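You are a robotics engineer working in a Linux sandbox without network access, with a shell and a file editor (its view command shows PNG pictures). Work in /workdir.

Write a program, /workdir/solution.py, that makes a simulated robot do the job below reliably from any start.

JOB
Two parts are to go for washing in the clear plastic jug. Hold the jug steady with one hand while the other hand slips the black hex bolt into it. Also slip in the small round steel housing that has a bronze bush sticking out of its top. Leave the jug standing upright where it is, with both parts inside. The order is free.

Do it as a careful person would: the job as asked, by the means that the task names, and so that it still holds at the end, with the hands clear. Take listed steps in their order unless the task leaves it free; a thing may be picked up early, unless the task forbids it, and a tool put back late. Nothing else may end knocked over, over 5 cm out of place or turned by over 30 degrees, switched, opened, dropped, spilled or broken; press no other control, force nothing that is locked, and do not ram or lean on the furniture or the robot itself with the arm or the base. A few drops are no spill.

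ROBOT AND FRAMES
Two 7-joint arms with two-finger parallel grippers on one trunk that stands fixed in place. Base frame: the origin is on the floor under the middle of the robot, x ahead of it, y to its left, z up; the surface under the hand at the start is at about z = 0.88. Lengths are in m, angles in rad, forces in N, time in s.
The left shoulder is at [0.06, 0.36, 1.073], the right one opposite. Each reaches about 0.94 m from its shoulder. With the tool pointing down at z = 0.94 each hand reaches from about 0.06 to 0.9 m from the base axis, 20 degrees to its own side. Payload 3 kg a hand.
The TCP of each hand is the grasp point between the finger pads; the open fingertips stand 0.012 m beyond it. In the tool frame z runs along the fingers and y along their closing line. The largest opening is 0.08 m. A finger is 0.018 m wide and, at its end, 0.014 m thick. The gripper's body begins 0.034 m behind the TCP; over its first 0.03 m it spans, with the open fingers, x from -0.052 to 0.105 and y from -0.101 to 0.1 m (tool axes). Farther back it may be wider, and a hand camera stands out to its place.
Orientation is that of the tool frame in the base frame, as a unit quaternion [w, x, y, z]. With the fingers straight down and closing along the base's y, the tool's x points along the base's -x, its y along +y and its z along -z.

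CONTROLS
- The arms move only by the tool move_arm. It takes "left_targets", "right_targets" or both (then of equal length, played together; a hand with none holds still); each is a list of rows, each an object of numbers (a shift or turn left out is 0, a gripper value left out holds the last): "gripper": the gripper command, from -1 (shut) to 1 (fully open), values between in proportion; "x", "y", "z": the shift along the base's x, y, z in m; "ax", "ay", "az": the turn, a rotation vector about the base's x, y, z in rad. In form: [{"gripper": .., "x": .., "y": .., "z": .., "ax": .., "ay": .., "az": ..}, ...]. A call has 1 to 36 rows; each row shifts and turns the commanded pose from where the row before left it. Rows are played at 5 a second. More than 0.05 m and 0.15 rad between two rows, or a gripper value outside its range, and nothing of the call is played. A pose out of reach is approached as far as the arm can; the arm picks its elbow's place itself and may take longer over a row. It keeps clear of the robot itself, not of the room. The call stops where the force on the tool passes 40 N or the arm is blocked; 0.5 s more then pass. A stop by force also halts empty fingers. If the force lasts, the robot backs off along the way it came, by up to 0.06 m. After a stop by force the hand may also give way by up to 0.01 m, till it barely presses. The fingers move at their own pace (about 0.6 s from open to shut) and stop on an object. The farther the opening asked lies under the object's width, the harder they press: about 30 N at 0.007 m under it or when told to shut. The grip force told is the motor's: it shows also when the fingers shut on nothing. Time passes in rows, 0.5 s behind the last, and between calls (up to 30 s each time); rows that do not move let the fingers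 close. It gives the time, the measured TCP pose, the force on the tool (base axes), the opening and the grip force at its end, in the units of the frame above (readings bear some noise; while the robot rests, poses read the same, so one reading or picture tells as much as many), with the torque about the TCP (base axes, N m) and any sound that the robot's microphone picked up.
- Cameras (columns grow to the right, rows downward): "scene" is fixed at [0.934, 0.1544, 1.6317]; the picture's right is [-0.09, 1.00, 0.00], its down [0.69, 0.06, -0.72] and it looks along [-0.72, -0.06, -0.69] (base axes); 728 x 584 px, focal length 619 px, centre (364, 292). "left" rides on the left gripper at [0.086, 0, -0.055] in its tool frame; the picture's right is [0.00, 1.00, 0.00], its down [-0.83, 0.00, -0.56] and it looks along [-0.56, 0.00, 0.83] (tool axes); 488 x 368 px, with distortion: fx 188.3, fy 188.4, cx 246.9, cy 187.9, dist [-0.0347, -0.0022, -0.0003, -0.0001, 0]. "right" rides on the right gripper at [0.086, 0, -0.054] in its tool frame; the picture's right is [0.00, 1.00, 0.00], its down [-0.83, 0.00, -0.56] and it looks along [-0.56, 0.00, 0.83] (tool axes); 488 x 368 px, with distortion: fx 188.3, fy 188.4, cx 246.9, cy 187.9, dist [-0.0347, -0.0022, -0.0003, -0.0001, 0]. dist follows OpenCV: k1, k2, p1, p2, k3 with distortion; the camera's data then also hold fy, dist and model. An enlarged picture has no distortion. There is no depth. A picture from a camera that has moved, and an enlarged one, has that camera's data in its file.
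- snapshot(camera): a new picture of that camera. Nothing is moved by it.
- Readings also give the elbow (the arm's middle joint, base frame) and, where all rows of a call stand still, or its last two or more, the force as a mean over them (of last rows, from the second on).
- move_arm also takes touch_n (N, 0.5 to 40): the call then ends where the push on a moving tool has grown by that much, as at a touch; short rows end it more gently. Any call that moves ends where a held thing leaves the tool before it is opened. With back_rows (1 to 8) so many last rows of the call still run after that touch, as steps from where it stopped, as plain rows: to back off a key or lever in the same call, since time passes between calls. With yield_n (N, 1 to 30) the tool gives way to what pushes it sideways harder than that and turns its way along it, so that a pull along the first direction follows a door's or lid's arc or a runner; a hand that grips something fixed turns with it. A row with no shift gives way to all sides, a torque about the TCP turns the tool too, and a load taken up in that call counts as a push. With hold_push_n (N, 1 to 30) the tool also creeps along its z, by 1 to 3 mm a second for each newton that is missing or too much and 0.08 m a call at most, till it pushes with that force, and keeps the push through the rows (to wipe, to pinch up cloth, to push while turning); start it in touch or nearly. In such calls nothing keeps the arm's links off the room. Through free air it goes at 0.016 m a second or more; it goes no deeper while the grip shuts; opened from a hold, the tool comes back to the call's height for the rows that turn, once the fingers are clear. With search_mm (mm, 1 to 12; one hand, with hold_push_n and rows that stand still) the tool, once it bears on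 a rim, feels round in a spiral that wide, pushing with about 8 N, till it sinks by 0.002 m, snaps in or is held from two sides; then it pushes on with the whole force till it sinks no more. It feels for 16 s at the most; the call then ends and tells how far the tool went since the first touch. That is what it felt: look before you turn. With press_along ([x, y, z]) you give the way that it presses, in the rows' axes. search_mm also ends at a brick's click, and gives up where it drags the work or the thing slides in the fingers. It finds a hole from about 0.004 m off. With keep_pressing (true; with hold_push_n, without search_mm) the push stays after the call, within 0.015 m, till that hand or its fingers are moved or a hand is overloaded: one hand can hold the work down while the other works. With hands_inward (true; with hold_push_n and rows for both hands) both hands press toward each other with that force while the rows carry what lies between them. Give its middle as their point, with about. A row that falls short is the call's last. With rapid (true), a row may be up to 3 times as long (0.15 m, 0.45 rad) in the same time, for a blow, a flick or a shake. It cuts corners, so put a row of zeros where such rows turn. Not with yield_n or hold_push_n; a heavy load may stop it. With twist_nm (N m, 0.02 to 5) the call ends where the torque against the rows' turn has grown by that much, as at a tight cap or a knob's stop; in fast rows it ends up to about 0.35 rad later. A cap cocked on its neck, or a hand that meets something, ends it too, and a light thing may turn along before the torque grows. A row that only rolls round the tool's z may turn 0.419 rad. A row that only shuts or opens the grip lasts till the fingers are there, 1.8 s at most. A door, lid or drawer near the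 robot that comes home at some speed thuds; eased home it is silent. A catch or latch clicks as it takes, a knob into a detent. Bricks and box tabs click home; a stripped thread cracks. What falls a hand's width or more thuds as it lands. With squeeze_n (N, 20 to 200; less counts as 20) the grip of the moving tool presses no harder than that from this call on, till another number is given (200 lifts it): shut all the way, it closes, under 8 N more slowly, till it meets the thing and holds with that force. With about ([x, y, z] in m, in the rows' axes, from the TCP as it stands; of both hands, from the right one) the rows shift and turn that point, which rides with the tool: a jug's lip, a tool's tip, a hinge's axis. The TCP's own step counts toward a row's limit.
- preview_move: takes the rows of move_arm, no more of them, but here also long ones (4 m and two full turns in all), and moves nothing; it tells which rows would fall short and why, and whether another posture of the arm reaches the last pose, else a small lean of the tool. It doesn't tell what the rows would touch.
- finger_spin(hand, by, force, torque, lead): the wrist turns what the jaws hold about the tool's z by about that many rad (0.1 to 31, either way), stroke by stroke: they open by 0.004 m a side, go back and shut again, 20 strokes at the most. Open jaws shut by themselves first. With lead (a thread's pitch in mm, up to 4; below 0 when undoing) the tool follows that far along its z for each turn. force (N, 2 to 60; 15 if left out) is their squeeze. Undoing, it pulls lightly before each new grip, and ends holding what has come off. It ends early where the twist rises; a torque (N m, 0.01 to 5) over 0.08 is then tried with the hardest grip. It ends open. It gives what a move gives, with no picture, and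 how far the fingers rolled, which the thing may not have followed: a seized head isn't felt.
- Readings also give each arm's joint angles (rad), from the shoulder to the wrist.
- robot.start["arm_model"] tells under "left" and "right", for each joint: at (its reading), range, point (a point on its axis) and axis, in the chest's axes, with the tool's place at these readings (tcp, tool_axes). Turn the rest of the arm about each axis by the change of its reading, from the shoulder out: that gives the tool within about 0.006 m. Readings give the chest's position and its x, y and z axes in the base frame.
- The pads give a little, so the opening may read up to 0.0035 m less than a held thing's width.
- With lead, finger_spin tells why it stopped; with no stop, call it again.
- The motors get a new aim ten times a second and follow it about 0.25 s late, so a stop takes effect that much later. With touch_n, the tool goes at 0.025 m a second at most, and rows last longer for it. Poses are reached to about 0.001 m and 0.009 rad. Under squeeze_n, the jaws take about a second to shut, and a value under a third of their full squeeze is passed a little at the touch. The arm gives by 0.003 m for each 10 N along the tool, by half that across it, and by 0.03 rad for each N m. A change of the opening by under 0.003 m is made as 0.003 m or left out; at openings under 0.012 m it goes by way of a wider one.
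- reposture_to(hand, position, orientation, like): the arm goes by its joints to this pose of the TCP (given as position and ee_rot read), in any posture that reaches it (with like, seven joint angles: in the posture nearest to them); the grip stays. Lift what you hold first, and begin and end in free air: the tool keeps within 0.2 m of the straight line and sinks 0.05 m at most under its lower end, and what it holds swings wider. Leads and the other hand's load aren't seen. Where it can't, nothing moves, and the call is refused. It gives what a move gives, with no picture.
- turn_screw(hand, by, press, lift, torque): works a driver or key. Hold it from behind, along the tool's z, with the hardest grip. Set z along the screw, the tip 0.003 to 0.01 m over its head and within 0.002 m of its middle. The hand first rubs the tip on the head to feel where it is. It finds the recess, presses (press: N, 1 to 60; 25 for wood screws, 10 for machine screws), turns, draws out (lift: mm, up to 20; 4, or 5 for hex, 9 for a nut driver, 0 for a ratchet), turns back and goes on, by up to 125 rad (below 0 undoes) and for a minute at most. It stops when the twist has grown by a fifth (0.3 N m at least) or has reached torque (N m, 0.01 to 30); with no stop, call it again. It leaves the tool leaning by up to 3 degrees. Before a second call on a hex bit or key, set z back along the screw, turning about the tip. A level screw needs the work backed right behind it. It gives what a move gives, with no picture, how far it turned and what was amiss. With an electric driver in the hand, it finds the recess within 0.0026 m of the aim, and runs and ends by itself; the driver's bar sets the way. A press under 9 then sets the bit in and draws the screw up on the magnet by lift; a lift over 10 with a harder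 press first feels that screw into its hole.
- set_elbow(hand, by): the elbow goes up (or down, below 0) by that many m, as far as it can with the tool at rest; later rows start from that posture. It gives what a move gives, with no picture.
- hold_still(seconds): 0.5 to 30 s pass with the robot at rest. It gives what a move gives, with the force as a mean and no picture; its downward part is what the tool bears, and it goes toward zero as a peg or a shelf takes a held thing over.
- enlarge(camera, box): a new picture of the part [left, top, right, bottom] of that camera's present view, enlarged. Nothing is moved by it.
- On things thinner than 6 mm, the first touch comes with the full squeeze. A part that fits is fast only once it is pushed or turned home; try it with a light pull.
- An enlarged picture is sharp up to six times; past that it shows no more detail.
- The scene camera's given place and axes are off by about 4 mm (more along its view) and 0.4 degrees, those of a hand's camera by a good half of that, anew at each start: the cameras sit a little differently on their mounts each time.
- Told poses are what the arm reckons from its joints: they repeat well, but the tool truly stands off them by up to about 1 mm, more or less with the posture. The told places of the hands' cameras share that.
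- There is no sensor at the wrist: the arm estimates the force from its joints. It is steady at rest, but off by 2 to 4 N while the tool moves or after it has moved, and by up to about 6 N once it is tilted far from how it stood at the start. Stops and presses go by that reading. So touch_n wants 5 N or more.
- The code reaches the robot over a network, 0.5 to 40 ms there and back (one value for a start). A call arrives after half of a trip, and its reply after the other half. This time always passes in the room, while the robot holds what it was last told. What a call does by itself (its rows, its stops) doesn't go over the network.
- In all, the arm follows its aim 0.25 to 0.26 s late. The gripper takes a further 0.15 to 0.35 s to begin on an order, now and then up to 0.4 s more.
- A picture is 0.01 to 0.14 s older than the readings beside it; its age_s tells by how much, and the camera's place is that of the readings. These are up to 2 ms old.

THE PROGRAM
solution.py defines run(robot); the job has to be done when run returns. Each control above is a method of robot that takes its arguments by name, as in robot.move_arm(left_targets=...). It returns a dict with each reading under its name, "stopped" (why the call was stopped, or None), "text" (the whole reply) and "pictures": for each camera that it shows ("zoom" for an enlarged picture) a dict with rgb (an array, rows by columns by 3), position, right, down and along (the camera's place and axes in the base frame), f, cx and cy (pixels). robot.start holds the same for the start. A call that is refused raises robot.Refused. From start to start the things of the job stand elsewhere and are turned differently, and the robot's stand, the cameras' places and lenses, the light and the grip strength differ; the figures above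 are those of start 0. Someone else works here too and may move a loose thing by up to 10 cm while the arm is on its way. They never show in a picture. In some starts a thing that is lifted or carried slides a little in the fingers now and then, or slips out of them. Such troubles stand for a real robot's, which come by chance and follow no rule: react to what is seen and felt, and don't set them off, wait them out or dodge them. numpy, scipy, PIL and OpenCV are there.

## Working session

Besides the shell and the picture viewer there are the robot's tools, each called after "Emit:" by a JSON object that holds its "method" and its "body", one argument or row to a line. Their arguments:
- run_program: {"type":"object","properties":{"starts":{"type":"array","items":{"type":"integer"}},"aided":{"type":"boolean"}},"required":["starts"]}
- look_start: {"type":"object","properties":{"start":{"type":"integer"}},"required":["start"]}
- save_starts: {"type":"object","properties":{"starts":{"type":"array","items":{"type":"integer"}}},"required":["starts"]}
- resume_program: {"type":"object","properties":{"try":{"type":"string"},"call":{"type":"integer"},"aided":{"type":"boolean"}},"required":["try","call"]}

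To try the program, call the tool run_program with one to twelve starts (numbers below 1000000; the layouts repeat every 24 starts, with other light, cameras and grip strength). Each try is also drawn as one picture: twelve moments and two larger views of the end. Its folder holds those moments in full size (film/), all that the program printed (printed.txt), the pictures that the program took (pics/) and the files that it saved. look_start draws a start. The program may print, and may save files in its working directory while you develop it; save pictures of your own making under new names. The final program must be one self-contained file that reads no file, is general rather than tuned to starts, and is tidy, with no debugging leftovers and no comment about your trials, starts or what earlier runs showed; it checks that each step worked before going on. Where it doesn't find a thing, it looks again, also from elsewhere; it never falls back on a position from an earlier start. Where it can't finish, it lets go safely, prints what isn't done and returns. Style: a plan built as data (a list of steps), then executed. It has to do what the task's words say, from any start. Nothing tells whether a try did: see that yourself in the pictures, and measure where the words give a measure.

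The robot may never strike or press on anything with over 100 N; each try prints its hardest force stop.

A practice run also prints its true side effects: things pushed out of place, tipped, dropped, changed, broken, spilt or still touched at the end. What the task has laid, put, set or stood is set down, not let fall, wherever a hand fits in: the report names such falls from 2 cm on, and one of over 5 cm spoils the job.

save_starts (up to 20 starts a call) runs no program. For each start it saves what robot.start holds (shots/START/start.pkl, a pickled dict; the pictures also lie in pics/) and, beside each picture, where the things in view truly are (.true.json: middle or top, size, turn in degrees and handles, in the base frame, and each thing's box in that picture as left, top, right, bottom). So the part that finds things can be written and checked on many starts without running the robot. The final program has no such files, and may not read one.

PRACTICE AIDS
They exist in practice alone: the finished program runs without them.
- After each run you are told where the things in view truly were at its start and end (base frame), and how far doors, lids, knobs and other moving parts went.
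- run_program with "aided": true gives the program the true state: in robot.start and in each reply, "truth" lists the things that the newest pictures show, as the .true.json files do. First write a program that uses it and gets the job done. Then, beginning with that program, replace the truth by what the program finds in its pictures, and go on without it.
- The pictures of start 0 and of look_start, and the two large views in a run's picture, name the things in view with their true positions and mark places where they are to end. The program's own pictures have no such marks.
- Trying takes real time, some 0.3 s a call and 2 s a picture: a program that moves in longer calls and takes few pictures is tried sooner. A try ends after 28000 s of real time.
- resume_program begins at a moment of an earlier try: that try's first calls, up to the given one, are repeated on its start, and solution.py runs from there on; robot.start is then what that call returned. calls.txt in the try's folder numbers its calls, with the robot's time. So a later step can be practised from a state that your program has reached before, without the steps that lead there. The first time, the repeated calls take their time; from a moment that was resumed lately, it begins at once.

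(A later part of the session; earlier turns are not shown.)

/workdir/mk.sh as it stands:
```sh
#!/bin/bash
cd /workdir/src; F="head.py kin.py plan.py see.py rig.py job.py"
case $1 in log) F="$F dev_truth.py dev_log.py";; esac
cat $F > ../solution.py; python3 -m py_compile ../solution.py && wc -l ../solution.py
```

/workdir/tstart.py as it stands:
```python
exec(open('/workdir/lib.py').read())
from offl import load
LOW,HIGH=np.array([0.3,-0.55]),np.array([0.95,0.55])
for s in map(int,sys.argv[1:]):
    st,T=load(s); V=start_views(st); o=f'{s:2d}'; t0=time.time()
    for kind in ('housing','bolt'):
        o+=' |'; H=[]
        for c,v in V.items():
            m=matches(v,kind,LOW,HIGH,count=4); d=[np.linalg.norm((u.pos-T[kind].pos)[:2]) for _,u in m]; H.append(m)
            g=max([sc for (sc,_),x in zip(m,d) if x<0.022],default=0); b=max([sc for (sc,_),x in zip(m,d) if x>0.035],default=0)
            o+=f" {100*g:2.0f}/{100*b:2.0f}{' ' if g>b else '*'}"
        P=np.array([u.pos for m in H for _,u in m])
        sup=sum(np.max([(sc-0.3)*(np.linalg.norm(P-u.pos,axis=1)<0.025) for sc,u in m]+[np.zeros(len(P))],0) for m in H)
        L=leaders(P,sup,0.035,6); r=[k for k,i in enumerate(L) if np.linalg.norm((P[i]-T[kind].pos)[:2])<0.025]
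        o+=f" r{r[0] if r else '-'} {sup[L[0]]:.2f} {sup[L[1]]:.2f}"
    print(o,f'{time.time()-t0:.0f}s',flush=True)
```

```bash
cd /workdir; export OMP_NUM_THREADS=1 OPENBLAS_NUM_THREADS=1; sed -i 's/matches(v,kind,LOW,HIGH,count=4)/matches(v,kind,LOW,HIGH)/; s/for kind in (.housing.,.bolt.)/for kind in ("bolt",)/' tstart.py; (python3 tstart.py $(seq 0 2 38) > /tmp/o1 &  python3 tstart.py $(seq 1 2 39) > /tmp/o2; wait); paste /tmp/o1 /tmp/o2; sed -n 1,200p runs/015_start28/log.txt | grep -v "see " | cut -c1-150 | sed -n 8,60p
```

```text
 0 | 49/45  52/41  58/40  r0 0.69 0.22 8s	 1 | 55/57* 53/44  56/42  r0 0.75 0.27 7s
 2 | 61/40  46/48* 55/47  r0 0.73 0.26 8s	 3 | 61/46  56/43  53/35  r0 0.79 0.18 8s
 4 | 68/36  58/45  64/46  r0 1.00 0.22 7s	 5 | 55/39  52/41  60/45  r0 0.77 0.23 6s
 6 | 70/46  59/45  65/46  r0 1.03 0.16 8s	 7 | 62/47  63/42  63/49  r0 0.97 0.36 7s
 8 | 61/43  52/40  55/40  r0 0.78 0.20 7s	 9 | 67/48  59/42  61/40  r0 0.97 0.21 7s
10 | 63/40  61/43  58/44  r0 0.91 0.22 7s	11 |  0/46* 54/43  67/40  r0 0.61 0.31 7s
12 | 66/38  57/47  56/45  r0 0.89 0.20 7s	13 | 53/47  58/42  56/42  r0 0.77 0.17 7s
14 | 66/40  51/47  45/43  r0 0.72 0.21 7s	15 | 55/44  59/45  56/39  r0 0.81 0.15 8s
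16 | 68/41  58/45  54/47  r0 0.89 0.28 8s	17 | 64/43  59/45  58/46  r0 0.91 0.16 7s
18 | 63/37  59/48  65/49  r0 0.96 0.29 7s	19 | 69/37  56/38  54/36  r0 0.89 0.18 6s
20 | 63/40  57/40  52/37  r0 0.82 0.20 7s	21 | 66/46  62/43  52/40  r0 0.90 0.16 6s
22 | 59/38  53/37  57/45  r0 0.79 0.22 7s	23 |  0/48* 60/41  64/42  r0 0.64 0.26 7s
24 | 60/55  53/37  57/43  r0 0.80 0.25 6s	25 |  0/44* 50/40  49/38  r0 0.38 0.27 7s
26 | 58/51  46/45  55/44  r0 0.69 0.30 7s	27 | 62/43  55/40  59/41  r0 0.86 0.20 7s
28 | 62/32  58/48  51/40  r0 0.80 0.18 8s	29 | 68/45  63/43  53/49  r0 0.93 0.42 8s
30 | 67/38  55/45  57/38  r0 0.89 0.22 7s	31 | 60/45  59/40  58/43  r0 0.87 0.28 7s
32 | 66/52  59/48  63/41  r0 0.98 0.51 7s	33 | 64/48  50/45  61/37  r0 0.85 0.18 7s
34 | 60/39  62/42  59/42  r0 0.91 0.12 8s	35 | 53/45  56/47  57/41  r0 0.76 0.20 7s
36 | 60/40  57/47  58/48  r0 0.85 0.29 7s	37 | 59/47  52/42  57/35  r0 0.79 0.28 7s
38 | 62/45  51/39  61/40  r0 0.84 0.15 7s	39 | 49/43  49/38  47/41  r0 0.56 0.22 7s
     confirm housing 4.93
     confirm bolt 3.31
[1s c13] plan
     ['stand_by', 'hold', 'pick', 'slip_in', 'pick', 'slip_in'] 9.3s cpu
[1s c13] stand_by left pos[ 0.474 -0.012  0.992] z[ 0.82 -0.27 -0.5 ] w0.022 c0.7 pos[0.534 0.296 0.905] z[-0.18 -0.18 -0.97] w0.049 c0.3
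[37s c14] hold right pos[ 0.474 -0.012  0.992] z[ 0.82 -0.27 -0.5 ] w0.022 c0.7
[48s c24] take right jug pos[ 0.477 -0.014  0.992] z[ 0.82 -0.27 -0.5 ] w0.022 c0.7
     width 0.0218 16.3
[54s c26] pick left pos[0.534 0.296 0.905] z[-0.18 -0.18 -0.97] w0.049 c0.3
      truth bush housing [0.525, 0.332, 0.895] -161.0 0 after move_arm
      truth bush housing [0.525, 0.335, 0.895] -161.0 0 after enlarge
Planning anew: the housing is not where it was.
[60s c32] plan
     ['pick', 'slip_in', 'pick', 'slip_in'] 6.6s cpu
[60s c32] pick left pos[0.524 0.335 0.905] z[-0.18 -0.18 -0.97] w0.049 c0.3
      truth bush housing [0.519, 0.363, 0.895] -162.0 0 after reposture_to
Planning anew: the housing is not where it was.
[70s c35] plan
     ['pick', 'slip_in', 'pick', 'slip_in'] 4.9s cpu
[70s c35] pick left pos[0.519 0.367 0.905] z[-0.18 -0.18 -0.97] w0.049 c0.3
[81s c41] take left housing pos[0.52  0.366 0.905] z[-0.18 -0.18 -0.97] w0.049 c0.3
     width 0.0476 42.1
[87s c44] slip_in left
      ! move_arm call 51 None heard: thud {'left': ([0.5609, -0.0426, 1.0278], 0.0588, [0.3, 0.3, 1.2]), 'right': ([0.477, -0.0135, 0.9915], 0.0218, [
     filled True
[99s c53] pick left pos[0.657 0.098 0.896] z[-0.26  0.01 -0.97] w0.012 c0.7
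[107s c60] take left bolt pos[0.662 0.104 0.896] z[-0.26  0.   -0.97] w0.012 c0.7
     width 0.0109 42.2
[114s c63] slip_in left
     filled True
[128s c72] plan
     ['clear_hands', 'inspect'] 0.0s cpu
[128s c72] clear_hands
[128s c72] stand_by left
[133s c75] stand_by right
[138s c79] inspect
The housing is in the jug.
The bolt is in the jug.
```

```bash
cd /workdir; ./mk.sh log
```

```text
1782 ../solution.py
```

Emit:
{"method": "run_program", "body": {
  "starts": [34,35,36,37,38,39,40,41,42,43,45,47],
  "aided": true
}}

```text
start 34: the program ran to its end; ended at 130 s after 73 calls; force stops 0; side effects: none; picture: runs/016_start34/film.png
truly, at the start (base frame, m): measuring jug middle [0.749, -0.186, 0.952], turned -160.0 degrees; hex bolt middle [0.662, 0.002, 0.888], turned 89.0 degrees; bush housing middle [0.506, 0.026, 0.895], turned -111.0 degrees; scouring sponge middle [0.65, -0.325, 0.896]; oil brush middle [0.52, -0.412, 0.884], turned -98.0 degrees; left bronze bush middle [0.506, 0.026, 0.913], slid to 0.0 (shut 0.0, open 0.016); lock washer middle [0.617, 0.133, 0.883], turned 178.0 degrees; lock washer middle [0.615, 0.103, 0.883], turned -142.0 degrees; lock washer middle [0.617, 0.161, 0.883], turned 147.0 degrees; lock washer middle [0.614, 0.069, 0.883], turned 75.0 degrees; lock washer middle [0.614, 0.037, 0.883], turned 22.0 degrees; red shop rag middle [0.682, -0.497, 0.883], its own corners [[0.754, -0.586, 0.883], [0.77, -0.429, 0.883], [0.614, -0.412, 0.886], [0.598, -0.568, 0.883]], 100% lying open; lock washer middle [0.612, 0.007, 0.883], turned -35.0 degrees
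truly, at the end (base frame, m): measuring jug middle [0.75, -0.186, 0.952], turned -160.0 degrees; hex bolt middle [0.774, -0.207, 0.948], turned -6.0 degrees; bush housing middle [0.764, -0.179, 0.899], turned -36.0 degrees; scouring sponge middle [0.65, -0.325, 0.896]; lock washer middle [0.614, 0.037, 0.883], turned 22.0 degrees; lock washer middle [0.614, 0.069, 0.883], turned 75.0 degrees; lock washer middle [0.612, 0.007, 0.883], turned -35.0 degrees; lock washer middle [0.615, 0.103, 0.883], turned -142.0 degrees; oil brush middle [0.52, -0.412, 0.884], turned -98.0 degrees; lock washer middle [0.617, 0.133, 0.883], turned 178.0 degrees; lock washer middle [0.617, 0.161, 0.883], turned 147.0 degrees; retaining ring middle [0.796, 0.046, 0.881], turned 90.0 degrees; red shop rag middle [0.682, -0.497, 0.883], its own corners [[0.754, -0.586, 0.883], [0.77, -0.429, 0.883], [0.614, -0.412, 0.886], [0.598, -0.568, 0.883]], 100% lying open; oil pot middle [0.51, -0.59, 0.917], turned 90.0 degrees; left bronze bush middle [0.764, -0.179, 0.917], slid to 0.0 (shut 0.0, open 0.016); back-up plate middle [0.772, 0.239, 0.887], turned 90.0 degrees
truly, parts that move: left bronze bush slides from 0 (shut) to 16 (open) mm: 0 at the start, 0 to 0 on the way, 0 at the end
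cpu 52 real 373 finished True

start 35: the program ran to its end; ended at 242 s after 131 calls; force stops 0; side effects: none; picture: runs/016_start35/film.png
truly, at the start (base frame, m): measuring jug middle [0.701, -0.113, 0.952], turned 150.0 degrees; hex bolt middle [0.562, 0.052, 0.888], turned 89.0 degrees; bush housing middle [0.385, 0.173, 0.895], turned -109.0 degrees; scouring sponge middle [0.55, -0.275, 0.896]; long shaft key middle [0.524, 0.398, 0.893], turned 89.0 degrees; back-up plate middle [0.672, 0.289, 0.887], turned 90.0 degrees; lock washer middle [0.517, 0.212, 0.883], turned 147.0 degrees; lock washer middle [0.517, 0.184, 0.883], turned 178.0 degrees; lock washer middle [0.514, 0.153, 0.883], turned -142.0 degrees; left bronze bush middle [0.385, 0.173, 0.913], slid to 0.0 (shut 0.0, open 0.016); lock washer middle [0.514, 0.119, 0.883], turned 75.0 degrees; flanged taper bushing middle [0.678, 0.5, 0.919], turned 90.0 degrees; red shop rag middle [0.582, -0.447, 0.883], its own corners [[0.655, -0.536, 0.883], [0.67, -0.379, 0.883], [0.514, -0.361, 0.886], [0.498, -0.517, 0.883]], 100% lying open; check scale middle [0.863, -0.38, 0.914], turned 90.0 degrees; lock washer middle [0.514, 0.087, 0.883], turned 22.0 degrees; oil brush middle [0.42, -0.362, 0.884], turned -98.0 degrees
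truly, at the end (base frame, m): measuring jug middle [0.702, -0.112, 0.952], turned 152.0 degrees; hex bolt middle [0.74, -0.099, 0.899], turned 38.0 degrees; bush housing middle [0.714, -0.118, 0.899], turned -50.0 degrees; lock washer middle [0.514, 0.153, 0.883], turned -142.0 degrees; lock washer middle [0.514, 0.119, 0.883], turned 75.0 degrees; lock washer middle [0.517, 0.184, 0.883], turned 178.0 degrees; scouring sponge middle [0.55, -0.275, 0.896]; lock washer middle [0.517, 0.212, 0.883], turned 147.0 degrees; lock washer middle [0.514, 0.087, 0.883], turned 22.0 degrees; lock washer middle [0.512, 0.057, 0.883], turned -35.0 degrees; red shop rag middle [0.582, -0.447, 0.883], its own corners [[0.655, -0.536, 0.883], [0.67, -0.379, 0.883], [0.514, -0.361, 0.886], [0.498, -0.517, 0.883]], 100% lying open; check scale middle [0.863, -0.38, 0.914], turned 90.0 degrees; left bronze bush middle [0.714, -0.118, 0.917], slid to 0.0 (shut 0.0, open 0.016); oil brush middle [0.42, -0.362, 0.884], turned -98.0 degrees; ink pad middle [0.72, -0.579, 0.888], turned -180.0 degrees; retaining ring middle [0.696, 0.096, 0.881], turned 90.0 degrees
truly, parts that move: left bronze bush slides from 0 (shut) to 16 (open) mm: 0 at the start, 0 to 0 on the way, 0 at the end; scale tare key slides from 0 (shut) to 2 (open) mm: -0 at the start, -0 to -0 on the way, -0 at the end
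right hand was stopped on its way.
right hand does not see housing in its place.
cpu 93 real 620 finished True

start 36: the program ran to its end; ended at 226 s after 126 calls; force stops 0; side effects: none; picture: runs/016_start36/film.png
truly, at the start (base frame, m): measuring jug middle [0.743, -0.164, 0.952], turned -178.0 degrees; hex bolt middle [0.612, 0.002, 0.888], turned 89.0 degrees; bush housing middle [0.587, -0.161, 0.895], turned -130.0 degrees; lock washer middle [0.567, 0.134, 0.883], turned 178.0 degrees; lock washer middle [0.565, 0.103, 0.883], turned -142.0 degrees; lock washer middle [0.567, 0.162, 0.883], turned 147.0 degrees; lock washer middle [0.564, 0.069, 0.883], turned 75.0 degrees
truly, at the end (base frame, m): measuring jug middle [0.743, -0.165, 0.952], turned -178.0 degrees; hex bolt middle [0.762, -0.164, 0.936], turned 59.0 degrees; bush housing middle [0.758, -0.161, 0.899], turned -136.0 degrees; lock washer middle [0.564, 0.037, 0.883], turned 22.0 degrees; lock washer middle [0.564, 0.069, 0.883], turned 75.0 degrees; red shop rag middle [0.632, -0.497, 0.883], its own corners [[0.705, -0.586, 0.883], [0.72, -0.429, 0.883], [0.564, -0.411, 0.886], [0.548, -0.567, 0.883]], 100% lying open; lock washer middle [0.562, 0.008, 0.883], turned -35.0 degrees; lock washer middle [0.565, 0.103, 0.883], turned -142.0 degrees; lock washer middle [0.567, 0.134, 0.883], turned 178.0 degrees; scouring sponge middle [0.6, -0.325, 0.896]; lock washer middle [0.567, 0.162, 0.883], turned 147.0 degrees; oil brush middle [0.47, -0.412, 0.884], turned -98.0 degrees; oil pot middle [0.46, -0.59, 0.917], turned 90.0 degrees; retaining ring middle [0.746, 0.046, 0.881], turned 90.0 degrees; ink pad middle [0.77, -0.629, 0.888], turned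 -180.0 degrees; check scale middle [0.913, -0.43, 0.914], turned 90.0 degrees
truly, parts that move: left bronze bush slides from 0 (shut) to 16 (open) mm: 0 at the start, 0 to 0 on the way, 0 at the end; scale tare key slides from 0 (shut) to 2 (open) mm: -0 at the start, -0 to -0 on the way, -0 at the end; scale power key slides from 0 (shut) to 2 (open) mm: -0 at the start, -0 to -0 on the way, -0 at the end
housing has slipped from right hand.
cpu 85 real 583 finished True

start 37: the program ran to its end; ended at 220 s after 110 calls; force stops 0; side effects: none; picture: runs/016_start37/film.png
truly, at the start (base frame, m): measuring jug middle [0.751, -0.2, 0.952], turned -176.0 degrees; hex bolt middle [0.562, 0.002, 0.888], turned 89.0 degrees; bush housing middle [0.394, 0.212, 0.895], turned -22.0 degrees; scouring sponge middle [0.55, -0.325, 0.896]; oil brush middle [0.42, -0.412, 0.884], turned -98.0 degrees; left bronze bush middle [0.394, 0.212, 0.913], slid to 0.0 (shut 0.0, open 0.016); lock washer middle [0.512, 0.007, 0.883], turned -35.0 degrees; lock washer middle [0.517, 0.162, 0.883], turned 147.0 degrees; long shaft key middle [0.524, 0.348, 0.893], turned 89.0 degrees; lock washer middle [0.517, 0.134, 0.883], turned 178.0 degrees; back-up plate middle [0.672, 0.239, 0.887], turned 90.0 degrees
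truly, at the end (base frame, m): measuring jug middle [0.751, -0.2, 0.952], turned -176.0 degrees; hex bolt middle [0.563, 0.004, 0.888], turned 89.0 degrees; bush housing middle [0.764, -0.199, 0.899], turned -70.0 degrees; flanged taper bushing middle [0.678, 0.45, 0.919], turned 90.0 degrees; long shaft key middle [0.524, 0.348, 0.893], turned 89.0 degrees; back-up plate middle [0.672, 0.239, 0.887], turned 90.0 degrees; left bronze bush middle [0.764, -0.199, 0.917], slid to 0.0 (shut 0.0, open 0.016); scouring sponge middle [0.55, -0.325, 0.896]; lock washer middle [0.512, 0.007, 0.883], turned -35.0 degrees; lock washer middle [0.514, 0.037, 0.883], turned 22.0 degrees; lock washer middle [0.514, 0.069, 0.883], turned 75.0 degrees; lock washer middle [0.517, 0.162, 0.883], turned 147.0 degrees; retaining ring middle [0.696, 0.046, 0.881], turned 90.0 degrees; lock washer middle [0.517, 0.134, 0.883], turned 178.0 degrees; lock washer middle [0.515, 0.103, 0.883], turned -142.0 degrees; flanged taper bushing middle [0.903, 0.453, 0.919], turned 90.0 degrees
truly, parts that move: left bronze bush slides from 0 (shut) to 16 (open) mm: 0 at the start, 0 to 0 on the way, 0 at the end; scale tare key slides from 0 (shut) to 2 (open) mm: -0 at the start, -0 to -0 on the way, -0 at the end; scale power key slides from 0 (shut) to 2 (open) mm: -0 at the start, -0 to -0 on the way, -0 at the end
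left hand has no place to go to.
right hand has no place to go to.
left hand has no place to go to.
left hand has no place to go to.
left hand has no place to go to.
left hand has no place to go to.
left hand has no place to go to.
left hand has no place to go to.
left hand has no place to go to.
left hand has no place to go to.
left hand has no place to go to.
left hand has no place to go to.
left hand has no place to go to.
left hand has no place to go to.
left hand has no place to go to.
left hand has no place to go to.
left hand has no place to go to.
left hand has no place to go to.
left hand has no place to go to.
left hand has no place to go to.
left hand has no place to go to.
left hand has no place to go to.
left hand has no place to go to.
left hand has no place to go to.
left hand has no place to go to.
left hand has no place to go to.
left hand has no place to go to.
left hand has no place to go to.
left hand has no place to go to.
Not done: bolt has not been put into jug; job was broken off.
cpu 98 real 554 finished False

start 38: the program ran to its end; ended at 167 s after 93 calls; force stops 0; side effects: none; picture: runs/016_start38/film.png
truly, at the start (base frame, m): measuring jug middle [0.525, -0.086, 0.952], turned 42.0 degrees; hex bolt middle [0.612, 0.052, 0.888], turned 89.0 degrees; bush housing middle [0.395, 0.17, 0.895], turned 27.0 degrees; left bronze bush middle [0.395, 0.17, 0.913], slid to 0.0 (shut 0.0, open 0.016); lock washer middle [0.567, 0.211, 0.883], turned 147.0 degrees; lock washer middle [0.567, 0.183, 0.883], turned 178.0 degrees; lock washer middle [0.565, 0.153, 0.883], turned -142.0 degrees; lock washer middle [0.564, 0.119, 0.883], turned 75.0 degrees; lock washer middle [0.564, 0.087, 0.883], turned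 22.0 degrees; lock washer middle [0.562, 0.057, 0.883], turned -35.0 degrees; long shaft key middle [0.574, 0.398, 0.893], turned 89.0 degrees; scouring sponge middle [0.6, -0.275, 0.896]; back-up plate middle [0.722, 0.289, 0.887], turned 90.0 degrees
truly, at the end (base frame, m): measuring jug middle [0.524, -0.085, 0.952], turned 43.0 degrees; hex bolt middle [0.519, -0.093, 0.936], turned 107.0 degrees; bush housing middle [0.515, -0.096, 0.899], turned -20.0 degrees; left bronze bush middle [0.515, -0.096, 0.917], slid to 0.0 (shut 0.0, open 0.016); scouring sponge middle [0.6, -0.275, 0.896]; lock washer middle [0.565, 0.153, 0.883], turned -142.0 degrees; lock washer middle [0.567, 0.183, 0.883], turned 178.0 degrees; lock washer middle [0.564, 0.119, 0.883], turned 75.0 degrees; lock washer middle [0.567, 0.211, 0.883], turned 147.0 degrees; lock washer middle [0.564, 0.087, 0.883], turned 22.0 degrees; oil brush middle [0.47, -0.362, 0.884], turned -98.0 degrees; retaining ring middle [0.746, 0.096, 0.881], turned 90.0 degrees; lock washer middle [0.562, 0.057, 0.883], turned -35.0 degrees; back-up plate middle [0.722, 0.289, 0.887], turned 90.0 degrees; long shaft key middle [0.574, 0.398, 0.893], turned 89.0 degrees; red shop rag middle [0.632, -0.447, 0.883], its own corners [[0.704, -0.536, 0.883], [0.72, -0.379, 0.883], [0.564, -0.362, 0.886], [0.548, -0.518, 0.883]], 100% lying open
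truly, parts that move: left bronze bush slides from 0 (shut) to 16 (open) mm: 0 at the start, 0 to 0 on the way, 0 at the end
cpu 58 real 449 finished True

start 39: the program ran to its end; ended at 220 s after 116 calls; force stops 0; side effects: none; picture: runs/016_start39/film.png
truly, at the start (base frame, m): measuring jug middle [0.715, -0.119, 0.952], turned 159.0 degrees; hex bolt middle [0.562, 0.052, 0.888], turned 89.0 degrees; bush housing middle [0.379, 0.183, 0.895], turned 97.0 degrees; scouring sponge middle [0.55, -0.275, 0.896]; left bronze bush middle [0.379, 0.183, 0.913], slid to 0.0 (shut 0.0, open 0.016); lock washer middle [0.517, 0.211, 0.883], turned 147.0 degrees; lock washer middle [0.517, 0.183, 0.883], turned 178.0 degrees; lock washer middle [0.515, 0.153, 0.883], turned -142.0 degrees; lock washer middle [0.514, 0.119, 0.883], turned 75.0 degrees; lock washer middle [0.514, 0.087, 0.883], turned 22.0 degrees; lock washer middle [0.512, 0.057, 0.883], turned -35.0 degrees; back-up plate middle [0.672, 0.289, 0.887], turned 90.0 degrees; long shaft key middle [0.524, 0.398, 0.893], turned 89.0 degrees; oil brush middle [0.42, -0.362, 0.884], turned -98.0 degrees; red shop rag middle [0.582, -0.447, 0.883], its own corners [[0.654, -0.536, 0.883], [0.67, -0.379, 0.883], [0.514, -0.362, 0.886], [0.498, -0.518, 0.883]], 100% lying open; retaining ring middle [0.696, 0.096, 0.881], turned 90.0 degrees
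truly, at the end (base frame, m): measuring jug middle [0.713, -0.12, 0.952], turned 162.0 degrees; hex bolt middle [0.721, -0.113, 0.936], turned 43.0 degrees; bush housing middle [0.723, -0.115, 0.899], turned 57.0 degrees; scouring sponge middle [0.55, -0.275, 0.896]; left bronze bush middle [0.723, -0.115, 0.917], slid to 0.0 (shut 0.0, open 0.016); retaining ring middle [0.696, 0.096, 0.881], turned 90.0 degrees; lock washer middle [0.515, 0.153, 0.883], turned -142.0 degrees; lock washer middle [0.517, 0.183, 0.883], turned 178.0 degrees; back-up plate middle [0.672, 0.289, 0.887], turned 90.0 degrees; lock washer middle [0.514, 0.119, 0.883], turned 75.0 degrees; lock washer middle [0.517, 0.211, 0.883], turned 147.0 degrees; lock washer middle [0.514, 0.087, 0.883], turned 22.0 degrees; lock washer middle [0.512, 0.057, 0.883], turned -35.0 degrees; check scale middle [0.862, -0.38, 0.914], turned 90.0 degrees; red shop rag middle [0.582, -0.447, 0.883], its own corners [[0.654, -0.536, 0.883], [0.67, -0.379, 0.883], [0.514, -0.362, 0.886], [0.498, -0.518, 0.883]], 100% lying open; oil brush middle [0.42, -0.362, 0.884], turned -98.0 degrees
truly, parts that move: left bronze bush slides from 0 (shut) to 16 (open) mm: 0 at the start, 0 to 0 on the way, 0 at the end; scale power key slides from 0 (shut) to 2 (open) mm: -0 at the start, -0 to -0 on the way, -0 at the end
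right hand could not get past other.
housing has slipped from right hand.
cpu 89 real 586 finished True

start 40: the program ran to its end; ended at 198 s after 111 calls; force stops 0; side effects: none; picture: runs/016_start40/film.png
truly, at the start (base frame, m): measuring jug middle [0.659, -0.068, 0.952], turned -7.0 degrees; hex bolt middle [0.662, 0.102, 0.888], turned 89.0 degrees; bush housing middle [0.451, 0.005, 0.895], turned -137.0 degrees; scouring sponge middle [0.65, -0.225, 0.896]; oil brush middle [0.52, -0.312, 0.884], turned -98.0 degrees; red shop rag middle [0.682, -0.397, 0.883], its own corners [[0.754, -0.486, 0.883], [0.77, -0.329, 0.883], [0.614, -0.312, 0.886], [0.598, -0.468, 0.883]], 100% lying open; oil pot middle [0.51, -0.49, 0.917], turned 90.0 degrees; lock washer middle [0.615, 0.203, 0.883], turned -142.0 degrees; lock washer middle [0.617, 0.233, 0.883], turned 178.0 degrees; lock washer middle [0.617, 0.261, 0.883], turned 147.0 degrees; lock washer middle [0.614, 0.169, 0.883], turned 75.0 degrees; lock washer middle [0.614, 0.137, 0.883], turned 22.0 degrees; lock washer middle [0.612, 0.107, 0.883], turned -35.0 degrees; degreaser spray middle [0.5, -0.63, 0.992], turned 70.0 degrees
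truly, at the end (base frame, m): measuring jug middle [0.659, -0.077, 0.952], turned 1.0 degrees; hex bolt middle [0.623, -0.101, 0.899], turned -123.0 degrees; bush housing middle [0.644, -0.077, 0.899], turned -143.0 degrees; scouring sponge middle [0.65, -0.225, 0.896]; lock washer middle [0.614, 0.137, 0.883], turned 22.0 degrees; lock washer middle [0.614, 0.169, 0.883], turned 75.0 degrees; lock washer middle [0.612, 0.107, 0.883], turned -35.0 degrees; lock washer middle [0.615, 0.203, 0.883], turned -142.0 degrees; left bronze bush middle [0.644, -0.077, 0.917], slid to 0.0 (shut 0.0, open 0.016); lock washer middle [0.617, 0.233, 0.883], turned 178.0 degrees; lock washer middle [0.617, 0.261, 0.883], turned 147.0 degrees; oil brush middle [0.52, -0.312, 0.884], turned -98.0 degrees; red shop rag middle [0.682, -0.397, 0.883], its own corners [[0.754, -0.486, 0.883], [0.77, -0.329, 0.883], [0.614, -0.312, 0.886], [0.598, -0.468, 0.883]], 100% lying open; retaining ring middle [0.796, 0.146, 0.881], turned 90.0 degrees; oil pot middle [0.51, -0.49, 0.917], turned 90.0 degrees
truly, parts that move: left bronze bush slides from 0 (shut) to 16 (open) mm: 0 at the start, 0 to 0 on the way, 0 at the end
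housing has slipped from left hand.
housing has slipped from left hand.
cpu 89 real 565 finished True

start 41: the program ran to its end; ended at 205 s after 112 calls; force stops 1, the hardest at 40 N; side effects: none; picture: runs/016_start41/film.png
truly, at the start (base frame, m): measuring jug middle [0.636, -0.086, 0.952], turned -175.0 degrees; hex bolt middle [0.662, 0.102, 0.888], turned 89.0 degrees; bush housing middle [0.65, 0.042, 0.895], turned -176.0 degrees; scouring sponge middle [0.65, -0.225, 0.896]; lock washer middle [0.617, 0.234, 0.883], turned 178.0 degrees; lock washer middle [0.617, 0.262, 0.883], turned 147.0 degrees; lock washer middle [0.614, 0.203, 0.883], turned -142.0 degrees; lock washer middle [0.614, 0.169, 0.883], turned 75.0 degrees; lock washer middle [0.614, 0.137, 0.883], turned 22.0 degrees; lock washer middle [0.612, 0.108, 0.883], turned -35.0 degrees; oil brush middle [0.52, -0.312, 0.884], turned -98.0 degrees; left bronze bush middle [0.65, 0.042, 0.913], slid to 0.0 (shut 0.0, open 0.016); long shaft key middle [0.624, 0.448, 0.893], turned 89.0 degrees; red shop rag middle [0.682, -0.397, 0.883], its own corners [[0.754, -0.486, 0.883], [0.77, -0.329, 0.883], [0.614, -0.311, 0.886], [0.598, -0.467, 0.883]], 100% lying open
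truly, at the end (base frame, m): measuring jug middle [0.636, -0.088, 0.952], turned -176.0 degrees; hex bolt middle [0.65, -0.087, 0.936], turned 134.0 degrees; bush housing middle [0.648, -0.088, 0.899], turned 143.0 degrees; lock washer middle [0.614, 0.137, 0.883], turned 22.0 degrees; lock washer middle [0.614, 0.169, 0.883], turned 75.0 degrees; lock washer middle [0.612, 0.108, 0.883], turned -35.0 degrees; lock washer middle [0.614, 0.203, 0.883], turned -142.0 degrees; oil brush middle [0.52, -0.312, 0.884], turned -98.0 degrees; lock washer middle [0.617, 0.234, 0.883], turned 178.0 degrees; lock washer middle [0.617, 0.262, 0.883], turned 147.0 degrees; scouring sponge middle [0.65, -0.225, 0.896]; retaining ring middle [0.796, 0.146, 0.881], turned 90.0 degrees; left bronze bush middle [0.648, -0.088, 0.917], slid to 0.0 (shut 0.0, open 0.016); oil pot middle [0.51, -0.49, 0.917], turned 90.0 degrees; back-up plate middle [0.772, 0.339, 0.887], turned 90.0 degrees; red shop rag middle [0.682, -0.397, 0.883], its own corners [[0.754, -0.486, 0.883], [0.77, -0.329, 0.883], [0.614, -0.311, 0.886], [0.598, -0.467, 0.883]], 100% lying open
truly, parts that move: left bronze bush slides from 0 (shut) to 16 (open) mm: 0 at the start, 0 to 0 on the way, 0 at the end
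housing has slipped from left hand.
housing has slipped from left hand.
cpu 97 real 565 finished True

start 42: the program ran to its end; ended at 222 s after 123 calls; force stops 0; side effects: none; picture: runs/016_start42/film.png
truly, at the start (base frame, m): measuring jug middle [0.766, -0.12, 0.952], turned 175.0 degrees; hex bolt middle [0.662, 0.052, 0.888], turned 89.0 degrees; bush housing middle [0.502, -0.113, 0.895], turned 13.0 degrees; lock washer middle [0.614, 0.119, 0.883], turned 75.0 degrees; lock washer middle [0.614, 0.153, 0.883], turned -142.0 degrees; lock washer middle [0.614, 0.087, 0.883], turned 22.0 degrees; lock washer middle [0.617, 0.184, 0.883], turned 178.0 degrees; lock washer middle [0.612, 0.058, 0.883], turned -35.0 degrees; lock washer middle [0.617, 0.212, 0.883], turned 147.0 degrees; scouring sponge middle [0.65, -0.275, 0.896]; left bronze bush middle [0.502, -0.113, 0.913], slid to 0.0 (shut 0.0, open 0.016); oil brush middle [0.52, -0.362, 0.884], turned -98.0 degrees
truly, at the end (base frame, m): measuring jug middle [0.769, -0.115, 0.952], turned 176.0 degrees; hex bolt middle [0.786, -0.117, 0.936], turned 44.0 degrees; bush housing middle [0.783, -0.123, 0.899], turned 73.0 degrees; scouring sponge middle [0.65, -0.275, 0.896]; lock washer middle [0.617, 0.212, 0.883], turned 147.0 degrees; lock washer middle [0.617, 0.184, 0.883], turned 178.0 degrees; lock washer middle [0.614, 0.153, 0.883], turned -142.0 degrees; red shop rag middle [0.682, -0.447, 0.883], its own corners [[0.755, -0.536, 0.883], [0.77, -0.379, 0.883], [0.614, -0.361, 0.886], [0.598, -0.517, 0.883]], 100% lying open; oil brush middle [0.52, -0.362, 0.884], turned -98.0 degrees; long shaft key middle [0.624, 0.398, 0.893], turned 89.0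 degrees; back-up plate middle [0.772, 0.289, 0.887], turned 90.0 degrees; lock washer middle [0.614, 0.119, 0.883], turned 75.0 degrees; lock washer middle [0.614, 0.087, 0.883], turned 22.0 degrees; oil pot middle [0.51, -0.54, 0.917], turned 90.0 degrees; lock washer middle [0.612, 0.058, 0.883], turned -35.0 degrees; left bronze bush middle [0.783, -0.123, 0.917], slid to 0.0 (shut 0.0, open 0.016)
truly, parts that move: left bronze bush slides from 0 (shut) to 16 (open) mm: 0 at the start, 0 to 0 on the way, 0 at the end
right hand does not see housing in its place.
cpu 76 real 581 finished True

start 43: the program ran to its end; ended at 229 s after 141 calls; force stops 0; side effects: none; picture: runs/016_start43/film.png
truly, at the start (base frame, m): measuring jug middle [0.501, -0.093, 0.952], turned 124.0 degrees; hex bolt middle [0.662, 0.052, 0.888], turned 89.0 degrees; bush housing middle [0.457, 0.086, 0.895], turned 152.0 degrees; left bronze bush middle [0.457, 0.086, 0.913], slid to 0.0 (shut 0.0, open 0.016)
truly, at the end (base frame, m): measuring jug middle [0.496, -0.096, 0.952], turned 122.0 degrees; hex bolt middle [0.502, -0.104, 0.936], turned 58.0 degrees; bush housing middle [0.503, -0.105, 0.899], turned 105.0 degrees; scouring sponge middle [0.65, -0.275, 0.896]; left bronze bush middle [0.503, -0.105, 0.917], slid to 0.0 (shut 0.0, open 0.016); oil brush middle [0.52, -0.362, 0.884], turned -98.0 degrees; lock washer middle [0.615, 0.153, 0.883], turned -142.0 degrees; lock washer middle [0.614, 0.119, 0.883], turned 75.0 degrees; lock washer middle [0.617, 0.183, 0.883], turned 178.0 degrees; lock washer middle [0.614, 0.087, 0.883], turned 22.0 degrees; lock washer middle [0.617, 0.211, 0.883], turned 147.0 degrees;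 lock washer middle [0.612, 0.057, 0.883], turned -35.0 degrees; red shop rag middle [0.682, -0.447, 0.883], its own corners [[0.754, -0.536, 0.883], [0.77, -0.379, 0.883], [0.614, -0.362, 0.886], [0.598, -0.518, 0.883]], 100% lying open; oil pot middle [0.51, -0.54, 0.917], turned 90.0 degrees
truly, parts that move: left bronze bush slides from 0 (shut) to 16 (open) mm: 0 at the start, 0 to 0 on the way, 0 at the end
right hand does not see housing in its place.
right hand does not see bolt in its place.
right hand does not see bolt in its place.
cpu 114 real 642 finished True

start 45: the program did not end by itself; ended at 5 s after 5 calls; force stops 0; side effects: none; picture: runs/016_start45/film.png
truly, at the start (base frame, m): measuring jug middle [0.45, -0.122, 0.952], turned 102.0 degrees; hex bolt middle [0.562, 0.052, 0.888], turned 89.0 degrees; bush housing middle [0.413, 0.191, 0.895], turned -7.0 degrees; back-up plate middle [0.672, 0.289, 0.887], turned 90.0 degrees; lock washer middle [0.517, 0.212, 0.883], turned 147.0 degrees; lock washer middle [0.517, 0.184, 0.883], turned 178.0 degrees; lock washer middle [0.514, 0.153, 0.883], turned -142.0 degrees; retaining ring middle [0.696, 0.096, 0.881], turned 90.0 degrees; long shaft key middle [0.524, 0.398, 0.893], turned 89.0 degrees; lock washer middle [0.514, 0.119, 0.883], turned 75.0 degrees; left bronze bush middle [0.413, 0.191, 0.913], slid to 0.0 (shut 0.0, open 0.016); lock washer middle [0.514, 0.087, 0.883], turned 22.0 degrees; lock washer middle [0.512, 0.057, 0.883], turned -35.0 degrees; flanged taper bushing middle [0.678, 0.5, 0.919], turned 90.0 degrees; back-up plate middle [0.895, 0.289, 0.887], turned 90.0 degrees; scouring sponge middle [0.55, -0.275, 0.896]
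truly, at the end (base frame, m): measuring jug middle [0.45, -0.122, 0.952], turned 102.0 degrees; hex bolt middle [0.562, 0.052, 0.888], turned 89.0 degrees; bush housing middle [0.413, 0.191, 0.895], turned -7.0 degrees; back-up plate middle [0.672, 0.289, 0.887], turned 90.0 degrees; lock washer middle [0.517, 0.212, 0.883], turned 147.0 degrees; lock washer middle [0.517, 0.184, 0.883], turned 178.0 degrees; lock washer middle [0.514, 0.153, 0.883], turned -142.0 degrees; retaining ring middle [0.696, 0.096, 0.881], turned 90.0 degrees; long shaft key middle [0.524, 0.398, 0.893], turned 89.0 degrees; lock washer middle [0.514, 0.119, 0.883], turned 75.0 degrees; left bronze bush middle [0.413, 0.191, 0.913], slid to 0.0 (shut 0.0, open 0.016); lock washer middle [0.514, 0.087, 0.883], turned 22.0 degrees; lock washer middle [0.512, 0.057, 0.883], turned -35.0 degrees; flanged taper bushing middle [0.678, 0.5, 0.919], turned 90.0 degrees; back-up plate middle [0.895, 0.289, 0.887], turned 90.0 degrees; scouring sponge middle [0.55, -0.275, 0.896]
truly, parts that move: left bronze bush slides from 0 (shut) to 16 (open) mm: 0 at the start, 0 to 0 on the way, 0 at the end

start 47: the program ran to its end; ended at 195 s after 119 calls; force stops 0; side effects: none; picture: runs/016_start47/film.png
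truly, at the start (base frame, m): measuring jug middle [0.79, -0.221, 0.952], turned -5.0 degrees; hex bolt middle [0.612, 0.002, 0.888], turned 89.0 degrees; bush housing middle [0.402, 0.096, 0.895], turned -37.0 degrees; scouring sponge middle [0.6, -0.325, 0.896]; lock washer middle [0.567, 0.161, 0.883], turned 147.0 degrees; lock washer middle [0.567, 0.133, 0.883], turned 178.0 degrees; lock washer middle [0.565, 0.103, 0.883], turned -142.0 degrees; left bronze bush middle [0.402, 0.096, 0.913], slid to 0.0 (shut 0.0, open 0.016); lock washer middle [0.564, 0.069, 0.883], turned 75.0 degrees; lock washer middle [0.564, 0.037, 0.883], turned 22.0 degrees; oil brush middle [0.47, -0.412, 0.884], turned -98.0 degrees; long shaft key middle [0.574, 0.348, 0.893], turned 89.0 degrees; back-up plate middle [0.722, 0.239, 0.887], turned 90.0 degrees; lock washer middle [0.562, 0.007, 0.883], turned -35.0 degrees; retaining ring middle [0.746, 0.046, 0.881], turned 90.0 degrees; red shop rag middle [0.632, -0.497, 0.883], its own corners [[0.704, -0.586, 0.883], [0.72, -0.429, 0.883], [0.564, -0.412, 0.886], [0.548, -0.568, 0.883]], 100% lying open
truly, at the end (base frame, m): measuring jug middle [0.789, -0.218, 0.952], turned -3.0 degrees; hex bolt middle [0.755, -0.244, 0.899], turned 68.0 degrees; bush housing middle [0.782, -0.222, 0.899], turned -95.0 degrees; red shop rag middle [0.632, -0.497, 0.883], its own corners [[0.704, -0.586, 0.883], [0.72, -0.429, 0.883], [0.564, -0.412, 0.886], [0.548, -0.568, 0.883]], 100% lying open; lock washer middle [0.564, 0.037, 0.883], turned 22.0 degrees; lock washer middle [0.564, 0.069, 0.883], turned 75.0 degrees; scouring sponge middle [0.6, -0.325, 0.896]; lock washer middle [0.562, 0.007, 0.883], turned -35.0 degrees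; lock washer middle [0.565, 0.103, 0.883], turned -142.0 degrees; retaining ring middle [0.746, 0.046, 0.881], turned 90.0 degrees; lock washer middle [0.567, 0.133, 0.883], turned 178.0 degrees; lock washer middle [0.567, 0.161, 0.883], turned 147.0 degrees; oil brush middle [0.47, -0.412, 0.884], turned -98.0 degrees; oil pot middle [0.46, -0.59, 0.917], turned 90.0 degrees; back-up plate middle [0.722, 0.239, 0.887], turned 90.0 degrees; ink pad middle [0.77, -0.63, 0.888], turned 180.0 degrees
truly, parts that move: left bronze bush slides from 0 (shut) to 16 (open) mm: 0 at the start, 0 to 0 on the way, 0 at the end; scale tare key slides from 0 (shut) to 2 (open) mm: -0 at the start, -0 to -0 on the way, -0 at the end; scale power key slides from 0 (shut) to 2 (open) mm: -0 at the start, -0 to -0 on the way, -0 at the end
cpu 66 real 520 finished True
```

```bash
cd /workdir; ls -la runs/016_start45; cat runs/016_start45/printed.txt runs/016_start45/calls.txt; echo; grep -v "see \|confirm" runs/016_start37/log.txt | cut -c1-170 | head -60
```

```text
total 1008
drwxr-xr-x  4 agent agent   4096 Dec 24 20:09 .
drwxr-xr-x 59 agent agent   4096 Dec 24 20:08 ..
-rw-r--r--  1 agent agent     86 Jan  1  1970 calls.txt
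drwxr-xr-x  2 agent agent   4096 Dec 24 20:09 film
-rw-r--r--  1 agent agent 914216 Jan  1  1970 film.png
drwxr-xr-x  2 agent agent   4096 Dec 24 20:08 pics
-rw-r--r--  1 agent agent      0 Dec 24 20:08 printed.txt
-rw-r--r--  1 agent agent  90494 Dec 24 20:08 solution.py
1 1.1 s hold_still
2 1.1 s snapshot
3 1.6 s snapshot
4 1.9 s snapshot
5 4.6 s enlarge

[0s c0] plan
     ['find'] 0.0s cpu
[0s c0] find ['jug', 'housing', 'bolt']
      truth measuring jug [0.751, -0.2, 0.952] -176.0 0 after hold_still
      truth hex bolt [0.562, 0.002, 0.888] 89.0 86 after hold_still
      truth bush housing [0.394, 0.212, 0.895] -22.0 0 after hold_still
[1s c13] plan
     ['stand_by', 'pick', 'stand_by', 'hold', 'slip_in', 'make_room', 'stand_by', 'pick', 'stand_by', 'hold', 'slip_in'] 6.6s cpu
[1s c13] stand_by left pos[0.391 0.217 0.903] z[ 0.  0. -1.] w0.049 c0.3
[46s c14] pick right pos[0.391 0.217 0.903] z[ 0.  0. -1.] w0.049 c0.3
[55s c21] take right housing pos[0.391 0.212 0.903] z[ 0.  0. -1.] w0.049 c0.3
     width 0.0477 44.1
[61s c24] stand_by right pos[ 0.673 -0.203  0.992] z[ 0.86  0.05 -0.5 ] w0.022 c0.3 pos[ 0.769 -0.198  1.018] z[ 0.  0. -1.] w0.000 c0.8
[69s c29] hold left pos[ 0.673 -0.203  0.992] z[ 0.86  0.05 -0.5 ] w0.022 c0.3
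Planning anew: the left hand has no place to go to.
[69s c29] plan
     ['stand_by', 'hold', 'slip_in', 'make_room', 'stand_by', 'pick', 'stand_by', 'hold', 'slip_in'] 2.1s cpu
[69s c29] stand_by right pos[ 0.673 -0.203  0.992] z[ 0.86  0.05 -0.5 ] w0.022 c0.3 pos[ 0.769 -0.197  1.018] z[ 0.  0. -1.] w0.000 c0.8
[76s c33] hold left pos[ 0.673 -0.203  0.992] z[ 0.86  0.05 -0.5 ] w0.022 c0.3
[88s c42] take left jug pos[ 0.67  -0.204  0.992] z[ 0.86  0.05 -0.5 ] w0.022 c0.3
     width 0.0219 19.0
[94s c44] slip_in right
      ! move_arm call 51 None heard: thud {'left': ([0.6698, -0.2046, 0.9925], 0.0219, [1.4, 3.5, 0.8]), 'right': ([0.7644, -0.1963, 1.0182], 0.0587, [-0.3, 0.6, 0.5])}
     filled True
[105s c53] stand_by right
[112s c57] stand_by left pos[0.56  0.008 0.894] z[ 0.  0. -1.] w0.012 c0.4
[116s c60] pick right pos[0.56  0.008 0.894] z[ 0.  0. -1.] w0.012 c0.4
[126s c67] take right bolt pos[0.563 0.003 0.894] z[ 0. -0. -1.] w0.012 c0.4
     width 0.011 43.8
[132s c70] stand_by right pos[ 0.673 -0.203  0.992] z[ 0.86  0.05 -0.5 ] w0.022 c0.3 pos[ 0.769 -0.198  1.007] z[-0.18  0.18 -0.97] w0.000 c0.5
Planning anew: the right hand has no place to go to.
[132s c70] plan
     ['stand_by', 'hold', 'slip_in'] 1.3s cpu
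[132s c70] stand_by right pos[ 0.669 -0.2    0.992] z[ 0.87  0.03 -0.5 ] w0.022 c0.4 pos[ 0.765 -0.198  1.007] z[-0.18  0.18 -0.97] w0.000 c0.5
[137s c72] hold left pos[ 0.669 -0.2    0.992] z[ 0.87  0.03 -0.5 ] w0.022 c0.4
Planning anew: the left hand has no place to go to.
[137s c72] plan
     ['stand_by', 'hold', 'slip_in'] 1.3s cpu
[137s c72] stand_by right pos[ 0.669 -0.2    0.992] z[ 0.87  0.03 -0.5 ] w0.022 c0.4 pos[ 0.765 -0.198  1.007] z[-0.18  0.18 -0.97] w0.000 c0.5
[139s c73] hold left pos[ 0.669 -0.2    0.992] z[ 0.87  0.03 -0.5 ] w0.022 c0.4
Planning anew: the left hand has no place to go to.
[139s c73] plan
     ['stand_by', 'hold', 'slip_in'] 1.2s cpu
[139s c73] stand_by right pos[ 0.669 -0.2    0.992] z[ 0.87  0.03 -0.5 ] w0.022 c0.4 pos[ 0.765 -0.198  1.007] z[-0.18  0.18 -0.97] w0.000 c0.5
[142s c74] hold left pos[ 0.669 -0.2    0.992] z[ 0.87  0.03 -0.5 ] w0.022 c0.4
Planning anew: the left hand has no place to go to.
[142s c74] plan
     ['stand_by', 'hold', 'slip_in'] 1.4s cpu
[142s c74] stand_by right pos[ 0.669 -0.2    0.992] z[ 0.87  0.03 -0.5 ] w0.022 c0.4 pos[ 0.765 -0.198  1.007] z[-0.18  0.18 -0.97] w0.000 c0.5
[144s c75] hold left pos[ 0.669 -0.2    0.992] z[ 0.87  0.03 -0.5 ] w0.022 c0.4
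Planning anew: the left hand has no place to go to.
[144s c75] plan
     ['stand_by', 'hold', 'slip_in'] 1.1s cpu
[144s c75] stand_by right pos[ 0.669 -0.2    0.992] z[ 0.87  0.03 -0.5 ] w0.022 c0.4 pos[ 0.765 -0.198  1.007] z[-0.18  0.18 -0.97] w0.000 c0.5
[147s c76] hold left pos[ 0.669 -0.2    0.992] z[ 0.87  0.03 -0.5 ] w0.022 c0.4
Planning anew: the left hand has no place to go to.
[147s c76] plan
     ['stand_by', 'hold', 'slip_in'] 1.3s cpu
[147s c76] stand_by right pos[ 0.669 -0.2    0.992] z[ 0.87  0.03 -0.5 ] w0.022 c0.4 pos[ 0.765 -0.198  1.007] z[-0.18  0.18 -0.97] w0.000 c0.5
[149s c77] hold left pos[ 0.669 -0.2    0.992] z[ 0.87  0.03 -0.5 ] w0.022 c0.4
```

```bash
cd /workdir; grep -v "confirm\|see jug" runs/016_start41/log.txt | cut -c1-230 | sed -n 12,70p
```

```text
      see bolt right d0.56 0.65 err 5 6 off 11 at [0.662 0.097 0.889] [ 0.99 -0.12  0.07] c13
[1s c13] plan
     ['stand_by', 'hold', 'pick', 'slip_in', 'pick', 'slip_in'] 13.0s cpu
[1s c13] stand_by left pos[ 0.557 -0.093  0.992] z[ 0.47  0.16 -0.87] w0.022 c0.3 pos[0.649 0.041 0.905] z[-0.13 -0.22 -0.97] w0.049 c0.4
[45s c14] hold right pos[ 0.557 -0.093  0.992] z[ 0.47  0.16 -0.87] w0.022 c0.3
[54s c22] take right jug pos[ 0.555 -0.094  0.992] z[ 0.47  0.17 -0.87] w0.022 c0.3
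     width 0.0222 19.6
[60s c24] pick left pos[0.649 0.041 0.905] z[-0.13 -0.22 -0.97] w0.049 c0.4
      see housing left d0.20 0.77 err 2 0 off 2 at [0.651 0.044 0.88 ] [0. 0. 1.] c28
      see housing left d0.16 0.75 err 1 0 off 2 at [0.65  0.043 0.88 ] [0. 0. 1.] c31
[68s c31] take left housing pos[0.65  0.043 0.905] z[-0.13 -0.22 -0.97] w0.049 c0.4
     width 0.048 40.8
[75s c34] slip_in left
      truth measuring jug [0.634, -0.086, 0.954] -174.0 0 after reposture_to
      ! reposture_to call 35 stopped (left hand): the held thing left the tool; the commanded pose is now the measured one False {'left': ([0.6597, 0.0477, 1.0363], 0.0, [-4.3, 0.7, 1.3]), 'right': ([0.553, -0.0944, 0.9933], 0.022
Planning anew: the housing has slipped from the left hand.
[77s c35] plan
     ['release'] 0.0s cpu
[77s c35] release left
      truth measuring jug [0.637, -0.087, 0.953] -174.0 0 after hold_still
[81s c37] plan
     ['find'] 0.0s cpu
[81s c37] find ['housing']
      see housing scene d0.81 0.68 err 10 0 off 9 at [0.675 0.045 0.88 ] [0. 0. 1.] c42
      see housing left d0.20 0.79 err 2 0 off 9 at [0.666 0.048 0.88 ] [0. 0. 1.] c43
      see housing right d0.29 0.70 err 1 0 off 9 at [0.666 0.046 0.88 ] [0. 0. 1.] c44
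[82s c44] plan
     ['pick', 'slip_in', 'pick', 'slip_in'] 7.6s cpu
[82s c44] pick left pos[0.666 0.048 0.905] z[-0.07 -0.25 -0.97] w0.049 c0.3
      see housing left d0.20 0.77 err 1 0 off 2 at [0.665 0.046 0.88 ] [0. 0. 1.] c47
      see housing left d0.16 0.78 err 3 0 off 1 at [0.665 0.049 0.88 ] [0. 0. 1.] c50
[107s c50] take left housing pos[0.665 0.049 0.905] z[-0.07 -0.25 -0.97] w0.049 c0.3
     width 0.048 40.2
      ! move_arm call 53 stopped in row 3 (left hand): the held thing left the tool; the commanded pose is now the measured one False {'left': ([0.6683, 0.056, 0.9359], 0.0254, [0.1, -0.8, -1.0]), 'right': ([0.5553, -0.0949, 0.992
Planning anew: the housing has slipped from the left hand.
[114s c53] plan
     ['release'] 0.0s cpu
[114s c53] release left
      ! move_arm call 55 stopped in row 2 (left hand): the force on the tool changed by as much as was asked; the commanded pose now lies on the row's line, as far along as the tool got False {'left': ([0.6684, 0.0557, 0.9355], 0.
[122s c58] plan
     ['find'] 0.0s cpu
[122s c58] find ['housing']
      see housing scene d0.81 0.70 err 10 0 off 11 at [0.678 0.051 0.88 ] [0. 0. 1.] c63
      see housing left d0.19 0.76 err 2 0 off 11 at [0.668 0.054 0.88 ] [0. 0. 1.] c64
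      see housing right d0.30 0.68 err 2 0 off 11 at [0.67  0.054 0.88 ] [0. 0. 1.] c65
[123s c65] plan
     ['pick', 'slip_in', 'pick', 'slip_in'] 7.9s cpu
[123s c65] pick left pos[0.668 0.054 0.905] z[-0.07 -0.25 -0.97] w0.049 c0.3
      see housing left d0.20 0.76 err 3 0 off 2 at [0.669 0.055 0.88 ] [0. 0. 1.] c68
      see housing left d0.16 0.77 err 1 0 off 3 at [0.668 0.053 0.88 ] [0. 0. 1.] c71
[148s c71] take left housing pos[0.668 0.053 0.905] z[-0.07 -0.25 -0.97] w0.049 c0.3
     width 0.0476 41.4
[155s c74] slip_in left
      ! move_arm call 83 stopped in row 2 (right hand): the force on the tool passed its limit at 40 N (the readings are from after the stop); the commanded pose is now the measured one heard: thud
stops so far: 1, the hardest {'left': ([0.6511, -0.0856, 1.039], 0.0589, [-0.8, 0.7, -2.2]), 'right': ([0.5558, -0.0949, 0.992], 0.0222, [1.6, 0.1, 0.0])}
     filled True
[168s c85] pick left pos[0.66  0.102 0.894] z[ 0.  0. -1.] w0.012 c0.5
      see bolt left d0.18 0.61 err 3 1 off 3 at [0.664 0.104 0.889] [1.   0.   0.07] c89
      see bolt left d0.14 0.49 err 3 1 off 3 at [0.665 0.103 0.889] [ 1.   -0.03  0.07] c92
```

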